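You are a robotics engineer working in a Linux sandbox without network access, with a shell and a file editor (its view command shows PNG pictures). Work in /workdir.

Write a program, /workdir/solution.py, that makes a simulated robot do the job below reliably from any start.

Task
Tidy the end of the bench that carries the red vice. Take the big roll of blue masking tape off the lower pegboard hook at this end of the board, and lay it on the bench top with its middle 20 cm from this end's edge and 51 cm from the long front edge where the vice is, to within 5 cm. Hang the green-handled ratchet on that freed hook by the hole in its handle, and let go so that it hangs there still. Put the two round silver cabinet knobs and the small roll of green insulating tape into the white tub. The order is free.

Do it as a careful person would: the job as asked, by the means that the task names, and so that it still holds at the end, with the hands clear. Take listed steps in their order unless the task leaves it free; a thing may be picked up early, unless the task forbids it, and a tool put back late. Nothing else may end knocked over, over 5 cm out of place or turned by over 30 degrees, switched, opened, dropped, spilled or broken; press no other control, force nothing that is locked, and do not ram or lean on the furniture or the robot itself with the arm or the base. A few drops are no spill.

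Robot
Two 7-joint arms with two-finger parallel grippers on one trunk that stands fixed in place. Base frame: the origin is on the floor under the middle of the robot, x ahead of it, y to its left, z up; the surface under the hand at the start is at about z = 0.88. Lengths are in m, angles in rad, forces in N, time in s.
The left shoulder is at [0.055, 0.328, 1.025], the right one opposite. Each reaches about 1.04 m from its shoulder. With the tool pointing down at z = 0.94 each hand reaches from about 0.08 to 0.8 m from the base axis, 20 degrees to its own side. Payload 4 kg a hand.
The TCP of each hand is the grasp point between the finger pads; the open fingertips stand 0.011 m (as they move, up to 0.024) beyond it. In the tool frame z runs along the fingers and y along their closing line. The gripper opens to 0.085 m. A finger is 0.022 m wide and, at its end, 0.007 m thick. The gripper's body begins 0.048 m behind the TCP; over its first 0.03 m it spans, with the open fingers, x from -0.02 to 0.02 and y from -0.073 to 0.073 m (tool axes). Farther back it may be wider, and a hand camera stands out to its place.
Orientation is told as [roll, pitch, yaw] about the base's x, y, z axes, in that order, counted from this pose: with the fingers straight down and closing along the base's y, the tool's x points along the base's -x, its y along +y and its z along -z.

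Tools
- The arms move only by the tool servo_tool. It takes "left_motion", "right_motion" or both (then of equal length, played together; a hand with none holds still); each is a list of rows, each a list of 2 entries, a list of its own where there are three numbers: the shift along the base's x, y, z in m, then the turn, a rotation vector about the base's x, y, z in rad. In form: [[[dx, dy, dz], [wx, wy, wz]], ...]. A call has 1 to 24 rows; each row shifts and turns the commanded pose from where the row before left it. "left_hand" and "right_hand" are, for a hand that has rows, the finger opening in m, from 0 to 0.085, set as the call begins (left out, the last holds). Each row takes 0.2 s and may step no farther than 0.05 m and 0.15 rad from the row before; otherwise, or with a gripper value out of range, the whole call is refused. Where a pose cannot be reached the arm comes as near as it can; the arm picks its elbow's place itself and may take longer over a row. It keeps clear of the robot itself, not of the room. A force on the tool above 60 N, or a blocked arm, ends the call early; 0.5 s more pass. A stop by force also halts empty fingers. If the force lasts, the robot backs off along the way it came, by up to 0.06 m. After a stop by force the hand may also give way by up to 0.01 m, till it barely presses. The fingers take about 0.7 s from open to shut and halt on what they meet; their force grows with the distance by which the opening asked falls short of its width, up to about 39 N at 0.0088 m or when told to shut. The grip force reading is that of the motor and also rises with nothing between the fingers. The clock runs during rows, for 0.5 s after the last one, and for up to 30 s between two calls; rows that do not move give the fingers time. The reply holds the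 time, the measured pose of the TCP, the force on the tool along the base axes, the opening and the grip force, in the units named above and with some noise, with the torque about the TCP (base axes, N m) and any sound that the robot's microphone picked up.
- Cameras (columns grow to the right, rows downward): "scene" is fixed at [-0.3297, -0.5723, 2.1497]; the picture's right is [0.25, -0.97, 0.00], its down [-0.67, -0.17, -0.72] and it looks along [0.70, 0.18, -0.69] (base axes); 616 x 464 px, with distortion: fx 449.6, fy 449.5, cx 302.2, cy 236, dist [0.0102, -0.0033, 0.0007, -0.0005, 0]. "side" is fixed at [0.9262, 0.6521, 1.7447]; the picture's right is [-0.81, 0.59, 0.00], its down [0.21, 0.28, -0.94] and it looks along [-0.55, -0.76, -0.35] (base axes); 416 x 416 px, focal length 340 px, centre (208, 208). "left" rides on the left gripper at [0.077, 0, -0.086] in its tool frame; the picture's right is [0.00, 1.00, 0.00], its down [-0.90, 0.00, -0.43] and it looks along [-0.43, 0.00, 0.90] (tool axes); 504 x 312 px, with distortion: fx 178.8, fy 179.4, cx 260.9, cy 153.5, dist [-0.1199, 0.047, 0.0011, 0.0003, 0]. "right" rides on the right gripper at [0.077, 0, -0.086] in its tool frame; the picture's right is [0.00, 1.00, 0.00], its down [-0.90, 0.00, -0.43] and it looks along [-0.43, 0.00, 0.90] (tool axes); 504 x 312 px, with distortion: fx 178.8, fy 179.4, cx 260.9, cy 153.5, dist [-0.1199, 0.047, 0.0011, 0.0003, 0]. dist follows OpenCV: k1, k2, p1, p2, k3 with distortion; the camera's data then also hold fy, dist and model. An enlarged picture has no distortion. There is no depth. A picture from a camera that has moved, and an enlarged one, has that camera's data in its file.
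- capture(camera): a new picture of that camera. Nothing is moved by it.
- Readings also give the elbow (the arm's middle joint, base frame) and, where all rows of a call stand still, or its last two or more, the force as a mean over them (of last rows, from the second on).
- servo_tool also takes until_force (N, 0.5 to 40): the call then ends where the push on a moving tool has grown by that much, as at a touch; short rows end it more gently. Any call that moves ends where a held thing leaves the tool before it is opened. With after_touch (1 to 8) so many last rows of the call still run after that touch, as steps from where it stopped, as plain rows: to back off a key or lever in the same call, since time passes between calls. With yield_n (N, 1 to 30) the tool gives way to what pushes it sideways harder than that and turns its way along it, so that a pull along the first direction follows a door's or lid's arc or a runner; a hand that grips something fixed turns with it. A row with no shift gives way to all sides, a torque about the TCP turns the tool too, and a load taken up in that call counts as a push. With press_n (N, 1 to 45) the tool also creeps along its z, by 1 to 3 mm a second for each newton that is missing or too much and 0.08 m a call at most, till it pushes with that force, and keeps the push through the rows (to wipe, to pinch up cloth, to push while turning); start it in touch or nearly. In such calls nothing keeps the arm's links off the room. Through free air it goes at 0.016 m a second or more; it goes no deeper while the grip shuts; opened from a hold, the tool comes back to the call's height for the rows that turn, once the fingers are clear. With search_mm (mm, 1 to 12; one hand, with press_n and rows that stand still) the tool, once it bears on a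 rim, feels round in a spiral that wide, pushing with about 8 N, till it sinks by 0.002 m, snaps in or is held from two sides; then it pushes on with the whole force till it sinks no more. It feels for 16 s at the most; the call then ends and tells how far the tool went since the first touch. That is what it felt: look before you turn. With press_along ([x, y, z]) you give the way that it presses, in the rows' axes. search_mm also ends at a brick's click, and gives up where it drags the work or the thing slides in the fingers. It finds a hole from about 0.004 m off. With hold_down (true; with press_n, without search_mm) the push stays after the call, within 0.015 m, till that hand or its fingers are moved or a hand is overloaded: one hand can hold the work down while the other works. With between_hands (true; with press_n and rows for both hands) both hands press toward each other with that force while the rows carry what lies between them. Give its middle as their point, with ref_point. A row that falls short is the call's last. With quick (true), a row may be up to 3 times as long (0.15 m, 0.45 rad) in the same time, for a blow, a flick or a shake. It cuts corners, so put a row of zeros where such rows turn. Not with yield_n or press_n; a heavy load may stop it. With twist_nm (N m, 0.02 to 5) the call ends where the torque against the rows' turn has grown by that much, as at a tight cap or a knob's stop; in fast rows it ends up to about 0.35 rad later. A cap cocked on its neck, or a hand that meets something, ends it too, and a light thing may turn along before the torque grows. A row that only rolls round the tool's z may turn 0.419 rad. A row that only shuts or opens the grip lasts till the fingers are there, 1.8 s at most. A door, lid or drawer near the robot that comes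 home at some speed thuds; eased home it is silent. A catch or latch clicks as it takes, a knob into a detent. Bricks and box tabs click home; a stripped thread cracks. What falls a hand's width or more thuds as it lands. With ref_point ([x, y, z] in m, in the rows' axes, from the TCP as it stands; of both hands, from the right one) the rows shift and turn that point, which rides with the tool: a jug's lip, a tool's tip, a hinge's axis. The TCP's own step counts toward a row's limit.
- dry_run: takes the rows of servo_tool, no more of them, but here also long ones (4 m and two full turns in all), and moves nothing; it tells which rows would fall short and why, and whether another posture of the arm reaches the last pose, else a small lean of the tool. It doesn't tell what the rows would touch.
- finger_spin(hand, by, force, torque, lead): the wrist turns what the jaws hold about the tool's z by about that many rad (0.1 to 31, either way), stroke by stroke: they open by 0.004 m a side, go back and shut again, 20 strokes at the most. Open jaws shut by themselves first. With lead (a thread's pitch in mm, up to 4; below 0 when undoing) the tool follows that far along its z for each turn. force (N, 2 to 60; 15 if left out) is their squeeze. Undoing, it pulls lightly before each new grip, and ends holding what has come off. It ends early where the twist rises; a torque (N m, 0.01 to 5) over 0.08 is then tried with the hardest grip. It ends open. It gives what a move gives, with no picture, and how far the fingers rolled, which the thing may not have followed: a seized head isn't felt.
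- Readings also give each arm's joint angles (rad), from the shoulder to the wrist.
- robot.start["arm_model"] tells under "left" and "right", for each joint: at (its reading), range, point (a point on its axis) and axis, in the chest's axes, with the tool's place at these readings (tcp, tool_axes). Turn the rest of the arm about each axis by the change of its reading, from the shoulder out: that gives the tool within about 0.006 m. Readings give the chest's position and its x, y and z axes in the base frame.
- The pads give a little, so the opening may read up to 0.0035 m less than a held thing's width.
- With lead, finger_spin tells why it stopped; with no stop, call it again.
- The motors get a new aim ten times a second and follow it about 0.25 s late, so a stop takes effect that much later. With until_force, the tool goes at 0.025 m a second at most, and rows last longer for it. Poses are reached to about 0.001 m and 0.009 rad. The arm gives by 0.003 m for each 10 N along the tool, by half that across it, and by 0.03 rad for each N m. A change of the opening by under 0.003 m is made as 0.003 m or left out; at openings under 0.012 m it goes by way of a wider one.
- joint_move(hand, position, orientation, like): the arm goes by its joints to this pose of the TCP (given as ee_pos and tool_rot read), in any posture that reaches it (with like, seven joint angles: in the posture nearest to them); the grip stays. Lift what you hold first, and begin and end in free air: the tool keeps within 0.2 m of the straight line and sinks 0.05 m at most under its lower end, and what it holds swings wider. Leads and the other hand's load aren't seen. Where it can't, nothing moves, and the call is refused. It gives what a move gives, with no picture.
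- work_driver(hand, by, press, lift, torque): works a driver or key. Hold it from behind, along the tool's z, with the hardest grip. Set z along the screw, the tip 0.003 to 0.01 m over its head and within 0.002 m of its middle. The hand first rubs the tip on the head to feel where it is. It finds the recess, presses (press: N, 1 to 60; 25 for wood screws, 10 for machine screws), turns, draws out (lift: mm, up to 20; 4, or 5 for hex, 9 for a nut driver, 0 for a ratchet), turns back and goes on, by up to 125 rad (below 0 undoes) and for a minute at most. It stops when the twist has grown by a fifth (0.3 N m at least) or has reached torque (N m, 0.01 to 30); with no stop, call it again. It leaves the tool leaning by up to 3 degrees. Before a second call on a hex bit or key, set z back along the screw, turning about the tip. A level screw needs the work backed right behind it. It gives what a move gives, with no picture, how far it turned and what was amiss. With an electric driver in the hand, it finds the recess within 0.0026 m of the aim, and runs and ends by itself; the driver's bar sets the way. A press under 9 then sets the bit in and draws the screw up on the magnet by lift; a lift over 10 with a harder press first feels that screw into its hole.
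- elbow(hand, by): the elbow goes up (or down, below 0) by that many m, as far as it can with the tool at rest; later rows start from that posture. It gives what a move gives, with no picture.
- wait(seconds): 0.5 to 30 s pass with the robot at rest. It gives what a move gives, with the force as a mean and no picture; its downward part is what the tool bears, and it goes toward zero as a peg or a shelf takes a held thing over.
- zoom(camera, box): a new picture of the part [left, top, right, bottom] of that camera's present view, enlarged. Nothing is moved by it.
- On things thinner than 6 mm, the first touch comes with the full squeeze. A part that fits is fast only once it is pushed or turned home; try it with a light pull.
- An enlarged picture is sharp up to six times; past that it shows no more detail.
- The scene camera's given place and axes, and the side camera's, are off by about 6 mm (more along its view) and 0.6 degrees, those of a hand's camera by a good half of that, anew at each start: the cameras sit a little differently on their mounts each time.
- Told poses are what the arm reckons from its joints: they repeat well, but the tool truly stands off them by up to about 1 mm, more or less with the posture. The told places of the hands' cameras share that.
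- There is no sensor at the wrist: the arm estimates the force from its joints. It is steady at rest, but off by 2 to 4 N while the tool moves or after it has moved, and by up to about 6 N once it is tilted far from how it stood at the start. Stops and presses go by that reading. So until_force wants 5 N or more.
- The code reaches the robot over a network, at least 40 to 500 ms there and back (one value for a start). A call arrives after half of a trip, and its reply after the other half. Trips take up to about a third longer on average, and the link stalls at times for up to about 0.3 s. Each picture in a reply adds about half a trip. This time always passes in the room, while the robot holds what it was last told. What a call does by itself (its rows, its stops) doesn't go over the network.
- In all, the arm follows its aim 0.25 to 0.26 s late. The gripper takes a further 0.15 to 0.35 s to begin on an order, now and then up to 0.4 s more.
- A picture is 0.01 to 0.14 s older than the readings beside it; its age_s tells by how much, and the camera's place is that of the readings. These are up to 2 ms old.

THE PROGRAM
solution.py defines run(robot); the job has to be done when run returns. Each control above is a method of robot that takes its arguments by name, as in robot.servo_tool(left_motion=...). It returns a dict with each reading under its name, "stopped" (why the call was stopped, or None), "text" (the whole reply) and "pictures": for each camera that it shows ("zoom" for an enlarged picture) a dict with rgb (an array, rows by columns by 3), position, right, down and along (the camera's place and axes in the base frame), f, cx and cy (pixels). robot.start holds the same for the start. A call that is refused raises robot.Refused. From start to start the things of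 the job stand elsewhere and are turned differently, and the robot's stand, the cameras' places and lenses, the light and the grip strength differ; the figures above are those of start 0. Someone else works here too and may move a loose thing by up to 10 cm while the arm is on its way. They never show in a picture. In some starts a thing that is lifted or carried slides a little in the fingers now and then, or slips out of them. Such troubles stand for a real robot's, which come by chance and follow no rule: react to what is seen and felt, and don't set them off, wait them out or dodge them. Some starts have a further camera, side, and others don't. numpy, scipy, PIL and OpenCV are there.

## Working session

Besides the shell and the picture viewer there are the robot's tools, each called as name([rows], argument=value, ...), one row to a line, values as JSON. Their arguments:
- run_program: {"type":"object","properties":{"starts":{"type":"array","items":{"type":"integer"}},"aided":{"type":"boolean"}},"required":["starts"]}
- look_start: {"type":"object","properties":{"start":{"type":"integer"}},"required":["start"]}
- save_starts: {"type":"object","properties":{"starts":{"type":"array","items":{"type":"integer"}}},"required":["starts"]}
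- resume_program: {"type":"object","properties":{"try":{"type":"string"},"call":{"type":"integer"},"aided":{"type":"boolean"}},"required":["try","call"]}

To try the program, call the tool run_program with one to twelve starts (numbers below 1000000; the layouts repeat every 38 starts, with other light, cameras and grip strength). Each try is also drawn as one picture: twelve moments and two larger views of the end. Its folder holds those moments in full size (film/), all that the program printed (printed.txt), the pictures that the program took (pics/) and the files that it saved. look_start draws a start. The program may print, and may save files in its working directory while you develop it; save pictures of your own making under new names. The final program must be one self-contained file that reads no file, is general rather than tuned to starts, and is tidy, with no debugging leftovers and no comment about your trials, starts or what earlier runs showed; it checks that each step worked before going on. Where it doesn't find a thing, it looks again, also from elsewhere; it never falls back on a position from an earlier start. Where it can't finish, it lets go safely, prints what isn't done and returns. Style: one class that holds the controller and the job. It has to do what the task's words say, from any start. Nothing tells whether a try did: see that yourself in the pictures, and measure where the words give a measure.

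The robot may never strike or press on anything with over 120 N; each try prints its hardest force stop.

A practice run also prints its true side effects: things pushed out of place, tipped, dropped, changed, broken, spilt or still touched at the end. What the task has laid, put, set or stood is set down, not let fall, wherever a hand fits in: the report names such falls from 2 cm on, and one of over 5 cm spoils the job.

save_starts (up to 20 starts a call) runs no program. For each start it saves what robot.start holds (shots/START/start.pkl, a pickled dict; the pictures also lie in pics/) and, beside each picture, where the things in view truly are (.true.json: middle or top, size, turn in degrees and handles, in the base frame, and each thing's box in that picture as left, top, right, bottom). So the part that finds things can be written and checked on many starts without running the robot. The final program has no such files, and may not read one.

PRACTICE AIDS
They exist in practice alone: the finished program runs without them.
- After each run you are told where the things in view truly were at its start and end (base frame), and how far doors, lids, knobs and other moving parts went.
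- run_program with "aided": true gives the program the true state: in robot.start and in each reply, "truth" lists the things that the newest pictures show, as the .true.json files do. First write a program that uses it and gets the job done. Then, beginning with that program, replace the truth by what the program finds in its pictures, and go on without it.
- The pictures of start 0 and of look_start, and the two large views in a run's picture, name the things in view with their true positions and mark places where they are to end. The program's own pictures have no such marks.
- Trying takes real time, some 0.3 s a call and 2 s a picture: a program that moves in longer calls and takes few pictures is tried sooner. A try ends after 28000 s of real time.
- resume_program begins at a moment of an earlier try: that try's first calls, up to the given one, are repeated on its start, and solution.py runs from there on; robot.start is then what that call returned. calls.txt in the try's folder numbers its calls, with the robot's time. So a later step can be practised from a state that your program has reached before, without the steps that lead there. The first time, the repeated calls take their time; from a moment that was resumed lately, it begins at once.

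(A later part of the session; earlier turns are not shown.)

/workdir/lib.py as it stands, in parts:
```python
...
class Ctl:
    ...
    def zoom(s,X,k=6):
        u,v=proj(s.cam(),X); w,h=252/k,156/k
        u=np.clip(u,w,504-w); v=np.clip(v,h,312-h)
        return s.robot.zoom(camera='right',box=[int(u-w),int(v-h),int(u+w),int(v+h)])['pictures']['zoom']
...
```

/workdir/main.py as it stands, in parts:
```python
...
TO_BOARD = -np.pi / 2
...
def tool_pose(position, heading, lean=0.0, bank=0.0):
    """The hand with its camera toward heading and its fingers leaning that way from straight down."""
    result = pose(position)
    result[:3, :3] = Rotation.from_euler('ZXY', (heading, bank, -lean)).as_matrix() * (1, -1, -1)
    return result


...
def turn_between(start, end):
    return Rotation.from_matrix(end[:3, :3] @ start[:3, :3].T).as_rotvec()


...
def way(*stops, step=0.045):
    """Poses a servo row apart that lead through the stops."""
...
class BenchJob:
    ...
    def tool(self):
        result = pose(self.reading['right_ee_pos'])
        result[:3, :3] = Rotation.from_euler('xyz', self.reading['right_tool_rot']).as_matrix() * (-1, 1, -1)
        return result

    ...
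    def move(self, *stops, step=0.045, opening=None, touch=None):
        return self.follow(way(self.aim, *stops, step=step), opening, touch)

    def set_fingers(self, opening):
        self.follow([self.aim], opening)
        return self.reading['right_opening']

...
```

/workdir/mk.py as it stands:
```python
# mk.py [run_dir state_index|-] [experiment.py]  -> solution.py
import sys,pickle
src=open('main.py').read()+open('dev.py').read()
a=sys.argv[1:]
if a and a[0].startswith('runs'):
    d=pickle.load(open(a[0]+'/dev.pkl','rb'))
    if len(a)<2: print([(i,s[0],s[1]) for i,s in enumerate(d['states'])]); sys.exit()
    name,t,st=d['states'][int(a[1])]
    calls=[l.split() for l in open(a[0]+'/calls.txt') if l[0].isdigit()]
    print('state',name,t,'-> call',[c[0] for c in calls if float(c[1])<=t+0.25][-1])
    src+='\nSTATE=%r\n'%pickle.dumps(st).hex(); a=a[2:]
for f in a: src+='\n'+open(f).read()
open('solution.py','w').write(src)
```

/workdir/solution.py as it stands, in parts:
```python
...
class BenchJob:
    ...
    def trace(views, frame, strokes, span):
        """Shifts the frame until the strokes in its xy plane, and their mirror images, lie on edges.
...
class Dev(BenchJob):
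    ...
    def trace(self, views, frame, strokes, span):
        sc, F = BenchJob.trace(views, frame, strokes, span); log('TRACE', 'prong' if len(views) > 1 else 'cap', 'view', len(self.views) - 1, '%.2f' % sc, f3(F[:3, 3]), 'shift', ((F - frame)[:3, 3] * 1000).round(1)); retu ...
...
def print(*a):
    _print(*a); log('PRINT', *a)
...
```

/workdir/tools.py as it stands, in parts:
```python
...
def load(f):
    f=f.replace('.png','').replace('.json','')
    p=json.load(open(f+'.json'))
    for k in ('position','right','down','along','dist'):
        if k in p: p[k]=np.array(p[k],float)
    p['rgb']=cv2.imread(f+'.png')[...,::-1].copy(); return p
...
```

View /workdir/runs/026_start0/film.png

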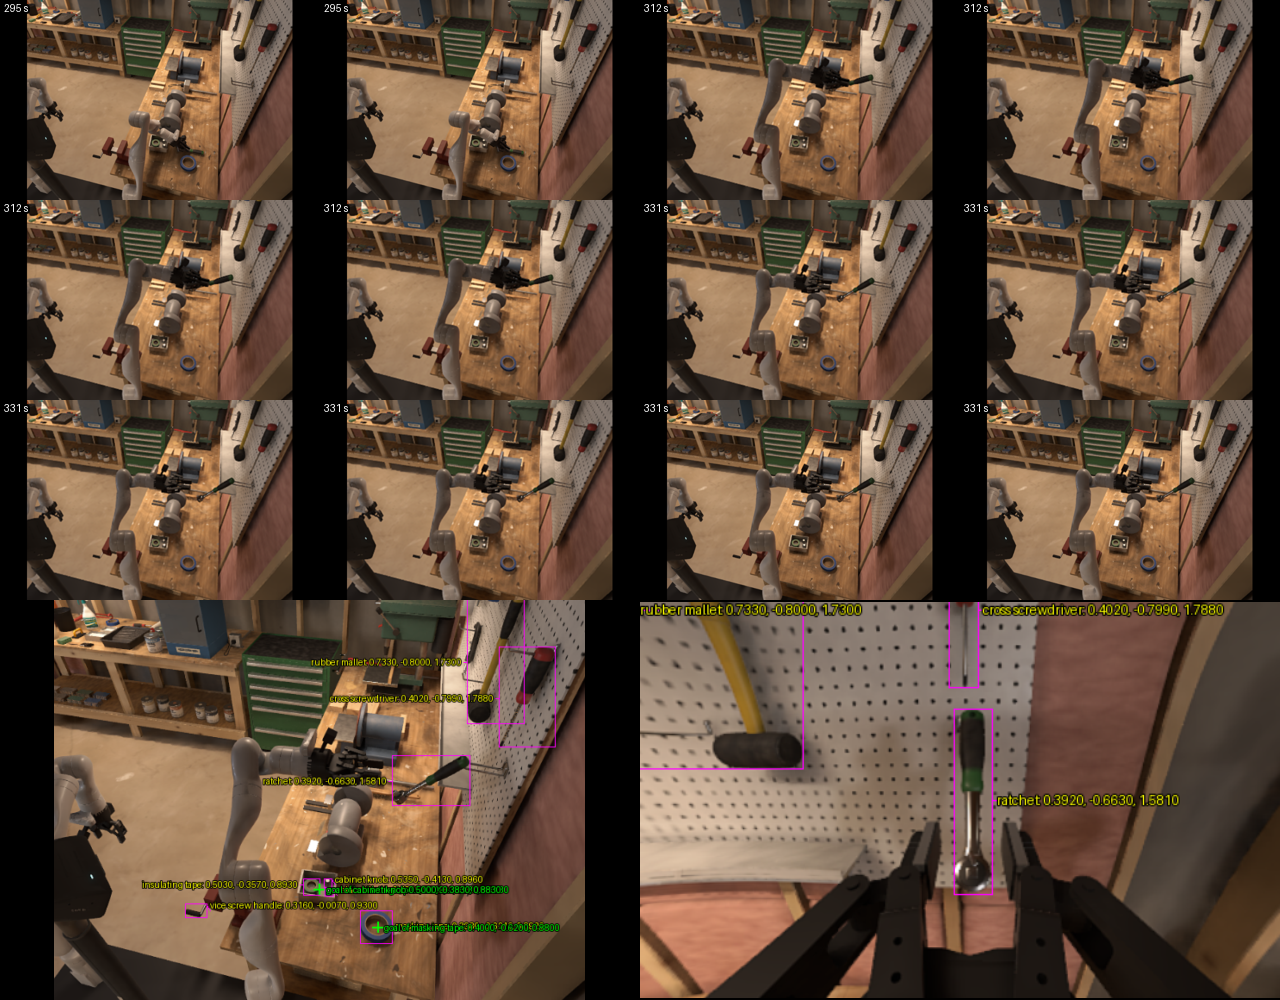

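```bash
cd /workdir
python3 - <<'EOF'
import json
d=json.load(open('shots/0/pics/000_scene.true.json'))
print([k for k in d])
for t in d['things']:
    if any(w in t['name'] for w in ('hook','ratchet','masking','inside')): print(t)
for k in d:
    if k!='things': print(k,d[k])
EOF
cat runs/016_start1/printed.txt | tail -12 | cut -c1-260; cat runs/017_start1/printed.txt | tail -14 | cut -c1-220; cat runs/016_start1/solution.py | sed -n '/^def run/,$p' | head -50
```

```text
['time_s', 'things']
{'name': 'masking tape', 'centre': [0.402, -0.794, 1.591], 'size': [0.112, 0.112, 0.025], 'yaw': -11.0, 'tilt': 93, 'foot_top_z': [1.522, 1.66], 'box': [487, 182, 522, 242]}
{'name': 'ratchet', 'centre': [0.469, -0.521, 0.896], 'size': [0.199, 0.034, 0.032], 'yaw': 169.0, 'tilt': 0, 'foot_top_z': [0.88, 0.912], 'handles': [[0.521, -0.531, 0.892]], 'box': [330, 326, 360, 380]}
{'name': 'bottom right pegboard hook', 'top': [0.402, -0.761, 1.629], 'size': [0.006, 0.042], 'yaw': 180.0}
{'name': 'weighing tub inside', 'top': [0.5, -0.383, 0.883], 'size': [0.118, 0.098], 'yaw': -84.0}
time_s 0.0
at [ 0.3919 -0.7     1.6497] err [0.5 0.  0.2] [-0.     0.     0.007] q [-0.372  0.288 -0.419  0.522  1.674  1.51  -0.792] F [0.4, 1.0, -1.8] [-0.47, -0.1, -0.23] open 0.0076 0.1 t 102.5
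[{'name': 'ratchet', 'centre': [0.392, -0.668, 1.573], 'size': [0.199, 0.034, 0.032], 'yaw': 90.0, 'tilt': 45, 'foot_top_z': [1.491, 1.655], 'handles': [[0.392, -0.708, 1.607]]}]
at [ 0.3923 -0.7024  1.6482] err [0.9 0.8 1.1] [-0.     0.     0.001] q [-0.382  0.286 -0.419  0.532  1.665  1.503 -0.799] F [1.9, 3.3, -2.1] [-0.57, -0.01, -0.32] open 0.0076 0.1 t 104.3
[{'name': 'ratchet', 'centre': [0.392, -0.668, 1.572], 'size': [0.199, 0.034, 0.032], 'yaw': 90.0, 'tilt': 45, 'foot_top_z': [1.49, 1.655], 'handles': [[0.392, -0.708, 1.607]]}]
at [ 0.3921 -0.7024  1.6481] err [0.7 4.  3.4] [-0.004 -0.002  0.009] q [-0.393  0.278 -0.421  0.553  1.658  1.494 -0.815] F [3.5, 8.3, 2.6] [-0.65, -0.02, -0.31] open 0.0076 0.1 t 106.1
[{'name': 'ratchet', 'centre': [0.392, -0.668, 1.572], 'size': [0.199, 0.034, 0.032], 'yaw': 90.0, 'tilt': 45, 'foot_top_z': [1.49, 1.655], 'handles': [[0.392, -0.708, 1.607]]}]
at [ 0.3904 -0.7025  1.6479] err [-1.   7.1  5.6] [-0.006 -0.007  0.008] q [-0.401  0.269 -0.421  0.569  1.651  1.489 -0.826] F [2.9, 13.0, 4.0] [-0.61, -0.02, -0.24] open 0.0076 0.0 t 108.1
[{'name': 'ratchet', 'centre': [0.392, -0.668, 1.572], 'size': [0.199, 0.034, 0.032], 'yaw': 90.0, 'tilt': 45, 'foot_top_z': [1.49, 1.655], 'handles': [[0.392, -0.708, 1.607]]}]
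at [ 0.3903 -0.7025  1.6478] err [-1.1 10.3  7.9] [-0.012 -0.01   0.013] q [-0.412  0.262 -0.421  0.588  1.646  1.48  -0.84 ] F [4.0, 17.9, 8.6] [-0.66, -0.06, -0.28] open 0.0076 0.0 t 109.8
[{'name': 'ratchet', 'centre': [0.392, -0.668, 1.572], 'size': [0.199, 0.034, 0.032], 'yaw': 90.0, 'tilt': 45, 'foot_top_z': [1.49, 1.655], 'handles': [[0.392, -0.708, 1.607]]}]
at [ 0.392  -0.6199  1.6603] err [0.6 0.1 0.3] [-0.    -0.     0.007] q [-0.087  0.304 -0.363  0.443  1.831  1.663 -0.73 ] F [-0.4, 1.7, -1.5] [-0.53, -0.16, -0.03] open 0.0076 0.2 t 112.0
[{'name': 'ratchet', 'centre': [0.392, -0.668, 1.572], 'size': [0.199, 0.034, 0.032], 'yaw': 90.0, 'tilt': 46, 'foot_top_z': [1.49, 1.655], 'handles': [[0.392, -0.708, 1.607]]}]
at [ 0.3941 -0.6193  1.5991] err [-1.7 -1.6  2.4] [-0.002  0.001 -0.008] q [-0.122  0.278 -0.361  0.545  1.688  1.778 -0.822] F [-1.6, -3.5, -3.1] [-0.67, -0.08, -0.3] open 0.0164 34.6 t 79.6
at [ 0.392  -0.6203  1.5993] err [0.1 0.9 1. ] [0.002 0.006 0.001] q [-0.133  0.267 -0.365  0.553  1.674  1.773 -0.817] F [2.0, 1.2, -4.9] [-0.54, 0.01, -0.47] open 0.0164 34.9 t 80.9
at [ 0.3911 -0.6192  1.5982] err [-0.8 -3.   2.2] [-0.001  0.005  0.001] q [-0.134  0.258 -0.365  0.578  1.67   1.773 -0.831] F [2.7, -7.4, -0.1] [-0.43, 0.0, -0.35] open 0.0164 34.7 t 82.0
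at [ 0.3924 -0.6205  1.599 ] err [0.5 0.7 0.7] [0.002 0.006 0.001] q [-0.133  0.267 -0.361  0.557  1.672  1.772 -0.819] F [0.5, 0.1, -4.1] [-0.4, -0.02, -0.31] open 0.0164 34.5 t 83.3
at [ 0.3887 -0.6192  1.5986] err [ 0.7 -1.5  1.9] [-0.     0.007  0.008] q [-0.14   0.248 -0.365  0.586  1.66   1.772 -0.829] F [1.3, -4.1, -1.8] [-0.5, 0.0, -0.04] open 0.0164 34.6 t 84.3
at [ 0.3923 -0.6201  1.5991] err [0.4 1.1 0.8] [0.002 0.005 0.001] q [-0.129  0.269 -0.358  0.555  1.672  1.773 -0.82 ] F [-0.2, 0.6, -5.0] [-0.64, -0.05, -0.27] open 0.0164 34.8 t 85.7
at [ 0.3872 -0.6201  1.5992] err [0.8 1.1 0.9] [0.001 0.008 0.006] q [-0.143  0.246 -0.361  0.585  1.655  1.768 -0.826] F [2.4, 0.0, -5.7] [-0.7, -0.01, -0.13] open 0.0164 35.0 t 86.7
at [ 0.3917 -0.6203  1.599 ] err [-0.2  0.9  0.7] [0.002 0.005 0.001] q [-0.131  0.264 -0.356  0.562  1.667  1.772 -0.822] F [0.7, 0.4, -5.1] [-0.66, -0.12, -0.32] open 0.0164 34.6 t 88.0
at [ 0.3894 -0.6229  1.6001] err [1.4 1.8 0.2] [0.006 0.007 0.004] q [-0.138  0.262 -0.356  0.553  1.658  1.768 -0.81 ] F [1.1, 4.6, -5.7] [-0.33, -0.07, -0.27] open 0.0164 35.0 t 89.1
at [ 0.3922 -0.6205  1.5994] err [0.3 0.7 1.1] [-0.     0.004 -0.001] q [-0.127  0.267 -0.353  0.555  1.669  1.772 -0.82 ] F [-0.2, 1.6, -4.5] [-0.43, -0.16, -0.23] open 0.0164 34.2 t 90.5
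at [ 0.3921 -0.6227  1.6004] err [ 0.2  3.5 -0.1] [ 0.007  0.004 -0.002] q [-0.126  0.278 -0.349  0.527  1.669  1.772 -0.803] F [-1.0, 6.2, -7.4] [-0.34, -0.14, -0.42] open 0.0164 34.5 t 91.6
at [ 0.3915 -0.6208  1.5995] err [-0.4  0.4  1.2] [0.002 0.005 0.002] q [-0.129  0.264 -0.351  0.559  1.663  1.77  -0.819] F [0.6, -0.2, -5.6] [-0.65, -0.11, -0.18] open 0.0164 34.8 t 92.9
at [ 0.3949 -0.6225  1.6   ] err [-0.9  2.2  0.1] [ 0.006  0.003 -0.008] q [-0.119  0.288 -0.342  0.517  1.676  1.773 -0.803] F [-2.2, 5.2, -6.8] [-0.54, -0.05, -0.41] open 0.0164 34.6 t 93.9
at [ 0.3919 -0.6207  1.5993] err [0.  0.5 1. ] [0.002 0.005 0.001] q [-0.127  0.264 -0.347  0.56   1.662  1.768 -0.82 ] F [0.5, 1.1, -4.7] [-0.58, 0.03, -0.25] open 0.0164 34.7 t 95.2
def run(robot):
    np.set_printoptions(precision=4,suppress=True,linewidth=170)
    c=Ctl(robot)
    C=np.array([0.3914,-0.728,1.642])
    def look():
        c.zoom(C); c.zs('scene',C,25)
        r=robot.capture(camera='scene')
        print([ (t['centre'],t['tilt'],t['yaw'],t.get('handles')) for t in r['truth']['things'] if t['name']=='ratchet'] if isinstance(r['truth'],dict) else [t for t in r['truth'] if t['name']=='ratchet'])
    look()
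    R=frame([0,-1,0.0],[0,0,1]); n=np.array([0,0.8,0.6])
    P=np.array([0.3914,-0.700,1.6495])
    c.move([0.3914,-0.62,1.65],R,right_hand=0.008)
    c.move(P+0.012*n,R,step=0.02); look()
    for d in (0.004,0,-0.004,-0.008,-0.012,-0.016):
        c.move(P+d*n,R,step=0.002); look()
    c.move([0.3914,-0.62,1.66],R); look()
```

```bash
cd /workdir && cat > e.py <<'EOF'
def EXPERIMENT(j):
    j.reading=j.robot.wait(seconds=0.5); j.aim=j.tool()
    def tr(tag):
        r=j.robot.capture(camera='scene'); th=r['truth']; th=th['things'] if isinstance(th,dict) else th
        t=[t for t in th if t['name']=='ratchet']; w=j.robot.wait(seconds=0.5)
        print(tag,t and (t[0]['centre'],t[0]['tilt'],t[0]['handles']),'tcp',w['right_ee_pos'],'F',w['right_contact_force'])
    def go(T,step):
        P=way(j.aim,T,step=step); P=[j.aim]+P
        j.reading=j.robot.servo_tool(right_motion=[[(b-a)[:3,3].tolist(),turn_between(a,b).tolist()] for a,b in zip(P,P[1:])]); j.aim=T
        if j.reading['stopped']: print(j.reading['stopped'][:80]); j.aim=j.tool(); return True
    tr('start'); j.set_fingers(0.008)
    n=np.array([0,0.72,0.69]); P=np.array([0.3925,-0.7015,1.6495]); TP=lambda p: tool_pose(p,TO_BOARD,np.radians(88))
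    j.move(TP((0.3925,-0.60,1.665))); j.move(TP(P+0.022*n),step=0.02)
    for d in (0.006,0,-0.006,-0.012,-0.018,-0.024,-0.029,-0.033):
        s=go(TP(P+d*n),0.002); tr(d)
        if s: break
    j.robot.zoom(camera='scene',box=[450,160,520,230])
    go(TP((0.3925,-0.60,1.675)),0.02); tr('end')
EOF
python3 mk.py runs/026_start0 -1 e.py; tail -1 runs/026_start0/calls.txt
```

```text
state end 324.4 -> call 137
141 331.3 s zoom
```

```bash
cd /workdir && wc -l main.py dev.py
```

```text
  988 main.py
   68 dev.py
 1056 total
```

```bash
cd /workdir && sed -n 1,420p main.py
```

```text
"""Tidies the end of the workbench with the right arm and its hand camera.

Poses are 4 x 4 matrices in the base frame. A thing's own frame lies in its underside. A solid is
(shape, low corner, high corner); its shape is 'box', or the axis 'x' or 'z' of a cylinder.
"""
import itertools
from collections import Counter

import cv2
import numpy as np
from numpy.linalg import inv, norm
from scipy.optimize import least_squares
from scipy.spatial.transform import Rotation

BENCH = 0.88
UP = np.array([0.0, 0.0, 1.0])
SHOULDER = np.array([0.055, -0.328, 1.025])
UPPER_ARM, FOREARM, WRIST = 0.421, 0.314, 0.31
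TO_BOARD = -np.pi / 2
HOVER = 0.10
TRIES = 5

# Measured from the corner where the bench top's end edge meets its front edge.
ROLL_GOAL = np.array([0.20, -0.51, 0.0])
ROLL_AREA = np.array([0.20, -0.672, 0.71])
PRONG_AREA = np.array([0.202, -0.615, 0.767])
PRONG_SLOPE = np.radians(65.8)
FURNITURE = [
    ('box', (0.080, -0.172, 0.000), (0.200, 0.000, 0.015)),    # vice: foot, body, jaws, screw
    ('box', (0.105, -0.170, 0.000), (0.175, -0.065, 0.080)),
    ('box', (0.085, -0.068, 0.050), (0.195, 0.005, 0.140)),
    ('box', (0.060, 0.000, 0.010), (0.220, 0.140, 0.090)),
    ('box', (0.495, -0.390, 0.000), (0.645, -0.250, 0.055)),   # grinder: foot, switch, rest, post, shield
    ('box', (0.550, -0.250, 0.010), (0.590, -0.232, 0.045)),
    ('box', (0.400, -0.240, 0.089), (0.460, -0.204, 0.106)),
    ('box', (0.422, -0.230, 0.055), (0.438, -0.212, 0.100)),
    ('box', (0.393, -0.275, 0.190), (0.467, -0.242, 0.225)),
    ('x', (0.407, -0.415, 0.030), (0.453, -0.225, 0.220)),     # its near wheel, motor, far wheel
    ('x', (0.453, -0.382, 0.063), (0.687, -0.258, 0.187)),
    ('x', (0.680, -0.440, 0.005), (0.740, -0.200, 0.245)),
    ('box', (-0.100, -0.800, 0.000), (1.000, -0.700, 1.200)),  # wall and pegboard
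]

SOLIDS = {
    'tape': [('z', (-0.031, -0.031, 0), (0.031, 0.031, 0.019))],
    'roll': [('z', (-0.056, -0.056, 0), (0.056, 0.056, 0.025))],
    'knob': [('z', (-0.016, -0.016, 0), (0.016, 0.016, 0.011)),
             ('z', (-0.008, -0.008, 0.011), (0.008, 0.008, 0.025))],
    'tub': [('box', (-0.069, -0.055, 0), (-0.062, 0.055, 0.05)),
            ('box', (0.062, -0.055, 0), (0.069, 0.055, 0.05)),
            ('box', (-0.065, -0.055, 0), (0.065, -0.052, 0.05)),
            ('box', (-0.065, 0.052, 0), (0.065, 0.055, 0.05))],
    'ratchet': [('box', (-0.1, -0.0145, 0), (0.004, 0.0145, 0.022)),
                ('box', (0.004, -0.007, 0.005), (0.067, 0.007, 0.017)),
                ('z', (0.0665, -0.0165, 0), (0.0995, 0.0165, 0.032))],
}
TUB_FLOOR = 0.003
TUB_SPOTS = {'tape': ((0, 0.012, 0.025), (0, 0.008, 0.016)),
             'knob': ((0, 0.015, 0.03, 0.041), (0, 0.01, 0.02, 0.031))}

# How things look: (cue, height, weight, outline, sizes). Outlines are 'band' (inner and outer
# radius), 'bar' (two ends and half width), 'rim' (half sides, outside, and thickness), and for
# edges 'circle' (centre and radius), 'sides' (two ends and half width) and 'frame' (half sides).
LOOKS = {
    'tape': [('green', 0.019, 1.0, 'band', (0.020, 0.030)),
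             ('green', 0.019, -0.7, 'band', (0.012, 0.0195)),
             ('green', 0.019, -0.3, 'band', (0.032, 0.036))],
    'roll': [('blue', 0.025, 1.0, 'band', (0.041, 0.056)),
             ('blue', 0.025, -0.6, 'band', (0.033, 0.041)),
             ('blue', 0.025, -0.4, 'band', (0.056, 0.064))],
    'knob': [('grey', 0.012, 0.3, 'band', (0, 0.015)),
             ('grey', 0.006, -0.2, 'band', (0.019, 0.024)),
             ('edge', 0.025, 0.45, 'circle', (0, 0.008)),
             ('edge', 0.007, 0.45, 'circle', (0, 0.0158))],
    'tub': [('pale', 0.05, 0.7, 'rim', (0.066, 0.055, 0.008)),
            ('pale', 0.05, -0.5, 'rim', (0.076, 0.062, 0.007)),
            ('edge', 0.05, 0.4, 'frame', (0.069, 0.055)),
            ('edge', 0.05, 0.2, 'frame', (0.062, 0.052))],
    'ratchet': [('green', 0.016, 0.25, 'bar', (-0.098, -0.083, 0.012)),
                ('green', 0.016, 0.35, 'bar', (-0.0215, 0.0035, 0.0105)),
                ('green', 0.016, -0.3, 'bar', (-0.0825, -0.0215, 0.02)),
                ('dark', 0.016, 0.3, 'bar', (-0.0825, -0.0215, 0.013)),
                ('edge', 0.011, 0.3, 'circle', (0.083, 0.0163)),
                ('edge', 0.011, 0.2, 'sides', (0.006, 0.06, 0.007))],
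}
RADIUS = {'tape': 0.036, 'roll': 0.064, 'knob': 0.025, 'tub': 0.096, 'ratchet': 0.105}
SYMMETRY = {'tub': np.pi, 'ratchet': 2 * np.pi}
CLOSE_MATCH = {'tape': 0.45, 'roll': 0.45, 'knob': 0.45, 'tub': 0.55, 'ratchet': 0.6}
MATCH = {'tape': 0.5, 'roll': 0.5, 'knob': 0.55, 'tub': 0.8, 'ratchet': 0.78}

# Half outlines: the prongs' upturned tips from their tops down, and the ratchet's handle from its hole.
PRONG_GAP = 0.0223
PRONG_STROKES = [[(0.0087, -0.017), (0.0087, -0.0008), (0.0112, 0), (0.0136, -0.0008), (0.0136, -0.017)]]
HANDLE_STROKES = [[(0, 0.0215), (0.0041, 0.0211), (0.0078, 0.0195), (0.0108, 0.0168), (0.0129, 0.0135),
                   (0.0141, 0.0098), (0.0145, 0.006), (0.01465, 0.003), (0.01465, -0.01)]]

# Finger openings: on the way in, the least and most while holding, and on letting go.
OPENINGS = {'tape': (0.030, 0.009, 0.023, 0.026), 'roll': (0.042, 0.012, 0.026, 0.036),
            'knob': (0.034, 0.008, 0.034, 0.023), 'ratchet': (0.040, 0.009, 0.021, 0.032)}


def unit(vector):
    return np.asarray(vector) / norm(vector, axis=-1, keepdims=True)


def ramp(value, start, end):
    return np.clip((value - start) / (end - start), 0, 1)


def wrap(angle):
    return (angle + np.pi) % (2 * np.pi) - np.pi


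def pose(position=(0, 0, 0), turn=(0, 0, 0)):
    result = np.eye(4)
    result[:3, :3], result[:3, 3] = cv2.Rodrigues(np.array(turn, float))[0], position
    return result


def tool_pose(position, heading, lean=0.0, bank=0.0):
    """The hand with its camera toward heading and its fingers leaning that way from straight down."""
    result = pose(position)
    result[:3, :3] = Rotation.from_euler('ZXY', (heading, bank, -lean)).as_matrix() * (1, -1, -1)
    return result


# The ratchet is hung with the hand leaning over its head, so that the camera sees the hole.
HANGING_HOLD = tool_pose((0.027, 0, 0.0255), np.pi, np.radians(55))
HOLE = pose((-0.0875, 0, 0.011))


def backed(tool, distance):
    return tool @ pose((0, 0, -distance))


def apply(frame, points):
    return np.asarray(points) @ np.swapaxes(frame[..., :3, :3], -1, -2) + frame[..., None, :3, 3]


def turn_between(start, end):
    return Rotation.from_matrix(end[:3, :3] @ start[:3, :3].T).as_rotvec()


def bearing(position):
    return np.arctan2(position[1] - SHOULDER[1], position[0] - SHOULDER[0])


def tool_angles(tool):
    """Heading, lean and bank; the heading is counted so that it never passes the wrist's stop."""
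    heading, bank, lean = Rotation.from_matrix(tool[:3, :3] * (1, -1, -1)).as_euler('ZXY')
    ahead = bearing(backed(tool, WRIST)[:3, 3])
    return np.array([ahead + wrap(heading - ahead), -lean, bank])


def way(*stops, step=0.045):
    """Poses a servo row apart that lead through the stops."""
    poses = []
    for start, end in zip(stops, stops[1:]):
        a, b = (np.r_[stop[:3, 3], tool_angles(stop)] for stop in (start, end))
        rows = 1 + int(max(norm((b - a)[:3]) / step, abs(b - a)[3:].sum() / 0.14))
        poses += [tool_pose(p[:3], *p[3:]) for p in np.linspace(a, b, rows + 1)[1:]]
    return poses


def skin(solids, spacing):
    """Points all over the solids' surfaces, and their middles."""
    clouds = []
    for shape, low, high in solids:
        half = np.subtract(high, low) / 2
        points = np.array(list(itertools.product(
            *(np.linspace(-1, 1, 2 + int(2 * abs(h) / spacing)) for h in half))))
        points = points[abs(points).max(1) == 1]
        if shape != 'box':
            across = np.arange(3) != 'xyz'.index(shape)
            square = points[:, across]
            points[:, across] *= (abs(square).max(1) / (norm(square, axis=1) + 1e-9))[:, None]
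        clouds.append(low + half * (1 + np.vstack([points, np.zeros(3)])))
    return np.vstack(clouds)


def distance(points, solid):
    """Signed distance of each point from the solid."""
    shape, low, high = solid
    half = np.subtract(high, low, dtype=np.float32) / 2
    x, y, z = (abs(points[..., i] - (low[i] + half[i])) for i in range(3))
    if shape == 'x':
        beyond = x - half[0], np.hypot(y, z) - half[1]
    elif shape == 'z':
        beyond = np.hypot(x, y) - half[0], z - half[2]
    else:
        beyond = x - half[0], y - half[1], z - half[2]
    return np.sqrt(sum(np.maximum(b, 0) ** 2 for b in beyond)) + np.minimum(np.max(beyond, axis=0), 0)


def fingertip(opening):
    return np.interp(opening, (0.016, 0.05, 0.085), (0.024, 0.020, 0.011))


def fingers(opening):
    """The solids of both fingers in the tool's frame."""
    tip, pad = fingertip(opening), opening / 2
    parts = [(0.011, pad, pad + 0.0075, tip - 0.006, tip),
             (0.011, pad, pad + 0.014, tip - 0.042, tip - 0.006),
             (0.020, pad, pad + 0.031, -0.06, tip - 0.043)]
    return [('box', (-x, side * inner, back), (x, side * outer, front))
            for x, inner, outer, back, front in parts for side in (-1, 1)]


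def hand_points(opening):
    palm = [('box', (-0.02, -0.068, -0.095), (0.02, 0.068, -0.055)),
            ('box', (-0.054, -0.016, -0.122), (0.098, 0.016, -0.084)),
            ('box', (0.035, -0.046, -0.165), (0.077, 0.046, -0.137)),
            ('z', (-0.045, -0.045, -0.36), (0.045, 0.045, -0.085))]
    return np.vstack([skin(fingers(opening)[:4], 0.012), skin(fingers(opening)[4:], 0.021),
                      skin(palm, 0.032)])


def elbow_up(tool):
    """The highest place of the elbow for this pose of the tool, and that of the wrist."""
    wrist = backed(tool, WRIST)[:3, 3]
    span, along = norm(wrist - SHOULDER), unit(wrist - SHOULDER)
    cos = np.clip((UPPER_ARM ** 2 + span ** 2 - FOREARM ** 2) / (2 * UPPER_ARM * span), -1, 1)
    return SHOULDER + UPPER_ARM * (along * cos + unit(UP - along * along[2]) * np.sqrt(1 - cos ** 2)), wrist


def reachable(tool, slack=0.0):
    elbow, wrist = elbow_up(tool)
    return (0.26 - slack < norm(wrist - SHOULDER) < 0.712 + slack
            and unit(wrist - elbow) @ tool[:3, 2] > np.cos(1.93 + 6 * slack)
            and abs(tool_angles(tool)[0] - bearing(wrist)) < 2.5 + 20 * slack)


def project(view, points):
    local = (np.asarray(points) - view['camera'][:3, 3]) @ view['camera'][:3, :3]
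    return view['centre'] + view['f'] * local[..., :2] / np.maximum(local[..., 2:], 1e-3)


def sample(view, image, points, outside=0.0):
    pixels = project(view, points).astype(np.float32)
    return cv2.remap(image, pixels[..., 0], pixels[..., 1], cv2.INTER_LINEAR, borderValue=(outside,) * 4)


def cue(colour, name, cell):
    """How well each cell of a map of log colours shows the cue; edges carry twice their direction."""
    r, g, b = np.moveaxis(colour, -1, 0)
    if name == 'green':
        return ramp(g - (r + b) / 2, 0.13, 0.28) * ramp(g - r, -0.15, 0)
    if name == 'blue':
        return ramp(b - np.maximum(r, g), 0, 0.3)
    if name == 'edge':
        slope = (cv2.Sobel(colour, cv2.CV_32F, 1, 0) + 1j * cv2.Sobel(colour, cv2.CV_32F, 0, 1)) / 8
        return (slope ** 2).sum(2) / ((abs(slope) ** 2).sum(2) + 0.6 * cell)
    neutral = ramp(r - b, 0.7, 0.45) * ramp(g - r, 0.1, 0)
    return neutral * {'grey': ramp(g - r, -0.5, -0.35), 'dark': ramp(g, 4.35, 3.95),
                      'pale': ramp(g, 3.7, 4.3)}[name]


def template(outline, sizes, u, v, cell):
    """The outline's weight at the places u, v of the thing's frame."""
    def inside(depth):
        return ramp(depth, -cell / 2, cell / 2)

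    def line(offset):
        return np.exp(-0.5 * (offset / max(0.0008, 0.6 * cell)) ** 2)

    a, b, c = (*sizes, 0)[:3]
    if outline == 'band':
        return inside(np.minimum(np.hypot(u, v) - a, b - np.hypot(u, v)))
    if outline == 'bar':
        return inside(np.minimum(u - a, b - u)) * inside(c - abs(v))
    if outline == 'rim':
        depth = np.minimum(a - abs(u), b - abs(v))
        return inside(np.minimum(depth, c - depth))
    if outline == 'circle':
        return line(np.hypot(u - a, v) - b) * np.exp(2j * np.arctan2(v, u - a))
    if outline == 'sides':
        return -line(abs(v) - c) * inside(np.minimum(u - a, b - u))
    return line(abs(u) - a) * inside(b - abs(v)) - line(abs(v) - b) * inside(a - abs(u))


class BenchJob:
    """The controller and the job. A step that goes wrong raises RuntimeError and is taken up anew."""

    def __init__(self, robot):
        self.robot = robot
        self.reading = robot.start
        self.aim = self.tool()
        self.opening = self.reading['right_opening']
        self.lens = robot.start['pictures']['right']
        self.lens_pose = inv(self.aim) @ self.camera_pose(self.lens)
        self.mount = np.eye(4)      # the camera's true pose in its told one
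        self.cast = np.zeros(3)     # its colour cast
        self.corner = None          # of the bench top
        self.things = []            # (kind, pose) of what lies on the bench
        self.in_tub = []            # (kind, pose in the tub's frame)
        self.held = None            # (kind, the tool's pose in the thing's frame)
        self.roll_down = False
        self.hung = False

    # ---------------------------------------------------------------- motion

    def tool(self):
        result = pose(self.reading['right_ee_pos'])
        result[:3, :3] = Rotation.from_euler('xyz', self.reading['right_tool_rot']).as_matrix() * (-1, 1, -1)
        return result

    def follow(self, poses, opening=None, touch=None):
        """Servos through the poses; tells whether a touch of that many newtons ended the way."""
        options = {} if touch is None else {'until_force': touch}
        if opening is not None:
            self.opening = options['right_hand'] = float(opening)
        for first in range(0, len(poses), 24):
            part = [self.aim] + poses[first:first + 24]
            rows = [[(b - a)[:3, 3].tolist(), turn_between(a, b).tolist()] for a, b in zip(part, part[1:])]
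            self.reading = self.robot.servo_tool(right_motion=rows, **options)
            stopped = self.reading['stopped']
            short = norm((self.tool() - part[-1])[:3, 3]) > 0.012 or norm(turn_between(self.tool(), part[-1])) > 0.06
            self.aim = self.tool() if stopped or short else part[-1]
            if self.held and (self.reading['right_opening'] < 0.004 or 'left the tool' in (stopped or '')):
                kind, self.held = self.held[0], None
                raise RuntimeError(f'the {kind} slipped from the fingers')
            if stopped and touch is None:
                raise RuntimeError(f'the arm was stopped: {stopped}')
            if stopped:
                return True
            if short:
                raise RuntimeError('the arm fell short of its aim')
        return False

    def move(self, *stops, step=0.045, opening=None, touch=None):
        return self.follow(way(self.aim, *stops, step=step), opening, touch)

    def set_fingers(self, opening):
        self.follow([self.aim], opening)
        return self.reading['right_opening']

    def travel(self, target, opening=None):
        """Goes to the pose through free air, as low over the bench as its things allow."""
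        def lifted(tool, height, slant):
            rise = max(0, height - tool[2, 3])
            steep = slant and tool[2, 2] < -0.8
            return backed(tool, -rise / tool[2, 2]) if steep else pose(rise * UP) @ tool

        def routes():
            for height, slant in itertools.product(np.arange(BENCH + 0.1, BENCH + 0.33, 0.04), (True, False)):
                first, last = lifted(self.aim, height, slant), lifted(target, height, slant)
                yield [first, last, target]
                (x0, y0), (x1, y1) = first[:2, 3], last[:2, 3]
                for x, y in ((x0, y1), (x1, y0), (0.42, y0), (0.42, y1)):
                    yield [first, tool_pose((x, y, height), *(tool_angles(first) + tool_angles(last)) / 2), last, target]

        points, obstacles = self.body(self.opening if opening is None else opening, self.held), self.obstacles()
        wanted = min(0.025, 0.9 * self.gaps(np.array([self.aim, target]), points, obstacles).min())
        best = (np.inf, None)
        for stops in routes():
            poses = way(self.aim, *stops, step=0.02)
            flaw = 0.005 * sum(not reachable(p, 0.01) for p in poses)
            if flaw < best[0]:
                flaw += max(0, wanted - self.gaps(np.array(poses), points, obstacles).min())
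                best = min(best, (flaw, stops), key=lambda route: route[0])
            if flaw == 0:
                break
        self.move(*best[1], opening=opening)
        sag = elbow_up(self.aim)[0][2] - self.reading['right_elbow'][2]
        if sag > 0.05:
            self.reading = self.robot.elbow(hand='right', by=float(sag))

    def unwind(self):
        """Brings the arm into its elbow-up posture, high over the middle of the work."""
        home = tool_pose((0.42, -0.38, BENCH + 0.28), TO_BOARD)
        if self.corner is not None:
            self.travel(home)
        ahead = float(bearing(home[:3, 3]))
        self.reading = self.robot.joint_move(
            hand='right', position=home[:3, 3].tolist(),
            orientation=Rotation.from_matrix(home[:3, :3] * (-1, 1, -1)).as_euler('xyz').tolist(),
            like=[ahead, 0.2, 0, 1.4, 0, 1.6, TO_BOARD - ahead])
        self.aim = self.tool()

    # ---------------------------------------------------------------- sight

    @staticmethod
    def camera_pose(picture):
        result = np.eye(4)
        result[:3] = np.column_stack([picture[key] for key in ('right', 'down', 'along', 'position')])
        return result

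    def look(self, target, zoom):
        """An enlarged picture of the hand's camera around the target."""
        lens = self.lens
        local = apply(inv(self.tool() @ self.lens_pose @ self.mount), [target])
        matrix = np.array([[lens['f'], 0, lens['cx']], [0, lens['fy'], lens['cy']], [0, 0, 1.0]])
        pixel = cv2.projectPoints(local, np.zeros(3), np.zeros(3), matrix, np.array(lens['dist'], float))[0]
        size = np.array(lens['rgb'].shape[1::-1])
        half = size // (2 * zoom)
        middle = np.clip(pixel.ravel(), half, size - half).astype(int)
        box = np.r_[middle - half, middle + half].astype(int).tolist()
        picture = self.robot.zoom(camera='right', box=box)['pictures']['zoom']
        cover = [(self.tool(), solid) for solid in fingers(self.reading['right_opening'])]
        if self.held:
            cover += [(self.tool() @ inv(self.held[1]), solid) for solid in SOLIDS[self.held[0]]]
        return self.view_of(picture, cover)

    def view_of(self, picture, cover):
        told = self.camera_pose(picture)
        return {'rgb': picture['rgb'], 'f': picture['f'], 'centre': np.array([picture['cx'], picture['cy']]),
                'told': told, 'camera': told @ self.mount, 'cover': cover}

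    def colours(self, view, blur=0.7):
        smooth = cv2.GaussianBlur(view['rgb'].astype(np.float32), (0, 0), blur)
        return (np.log(smooth + 6) - self.cast).astype(np.float32)

    def uncovered(self, view):
        """One where neither the hand, its load nor the furniture stands in the picture."""
        mask = np.ones(view['rgb'].shape[:2], np.float32)
        for frame, solid in view['cover'] + [(pose(self.corner), solid) for solid in FURNITURE[:-1]]:
            points = apply(frame, skin([solid], 0.03))
            points = points[apply(inv(view['camera']), points)[:, 2] > 0.02]
            if len(points) > 2:
                cv2.fillConvexPoly(mask, cv2.convexHull(project(view, points).astype(np.int32)), 0)
```

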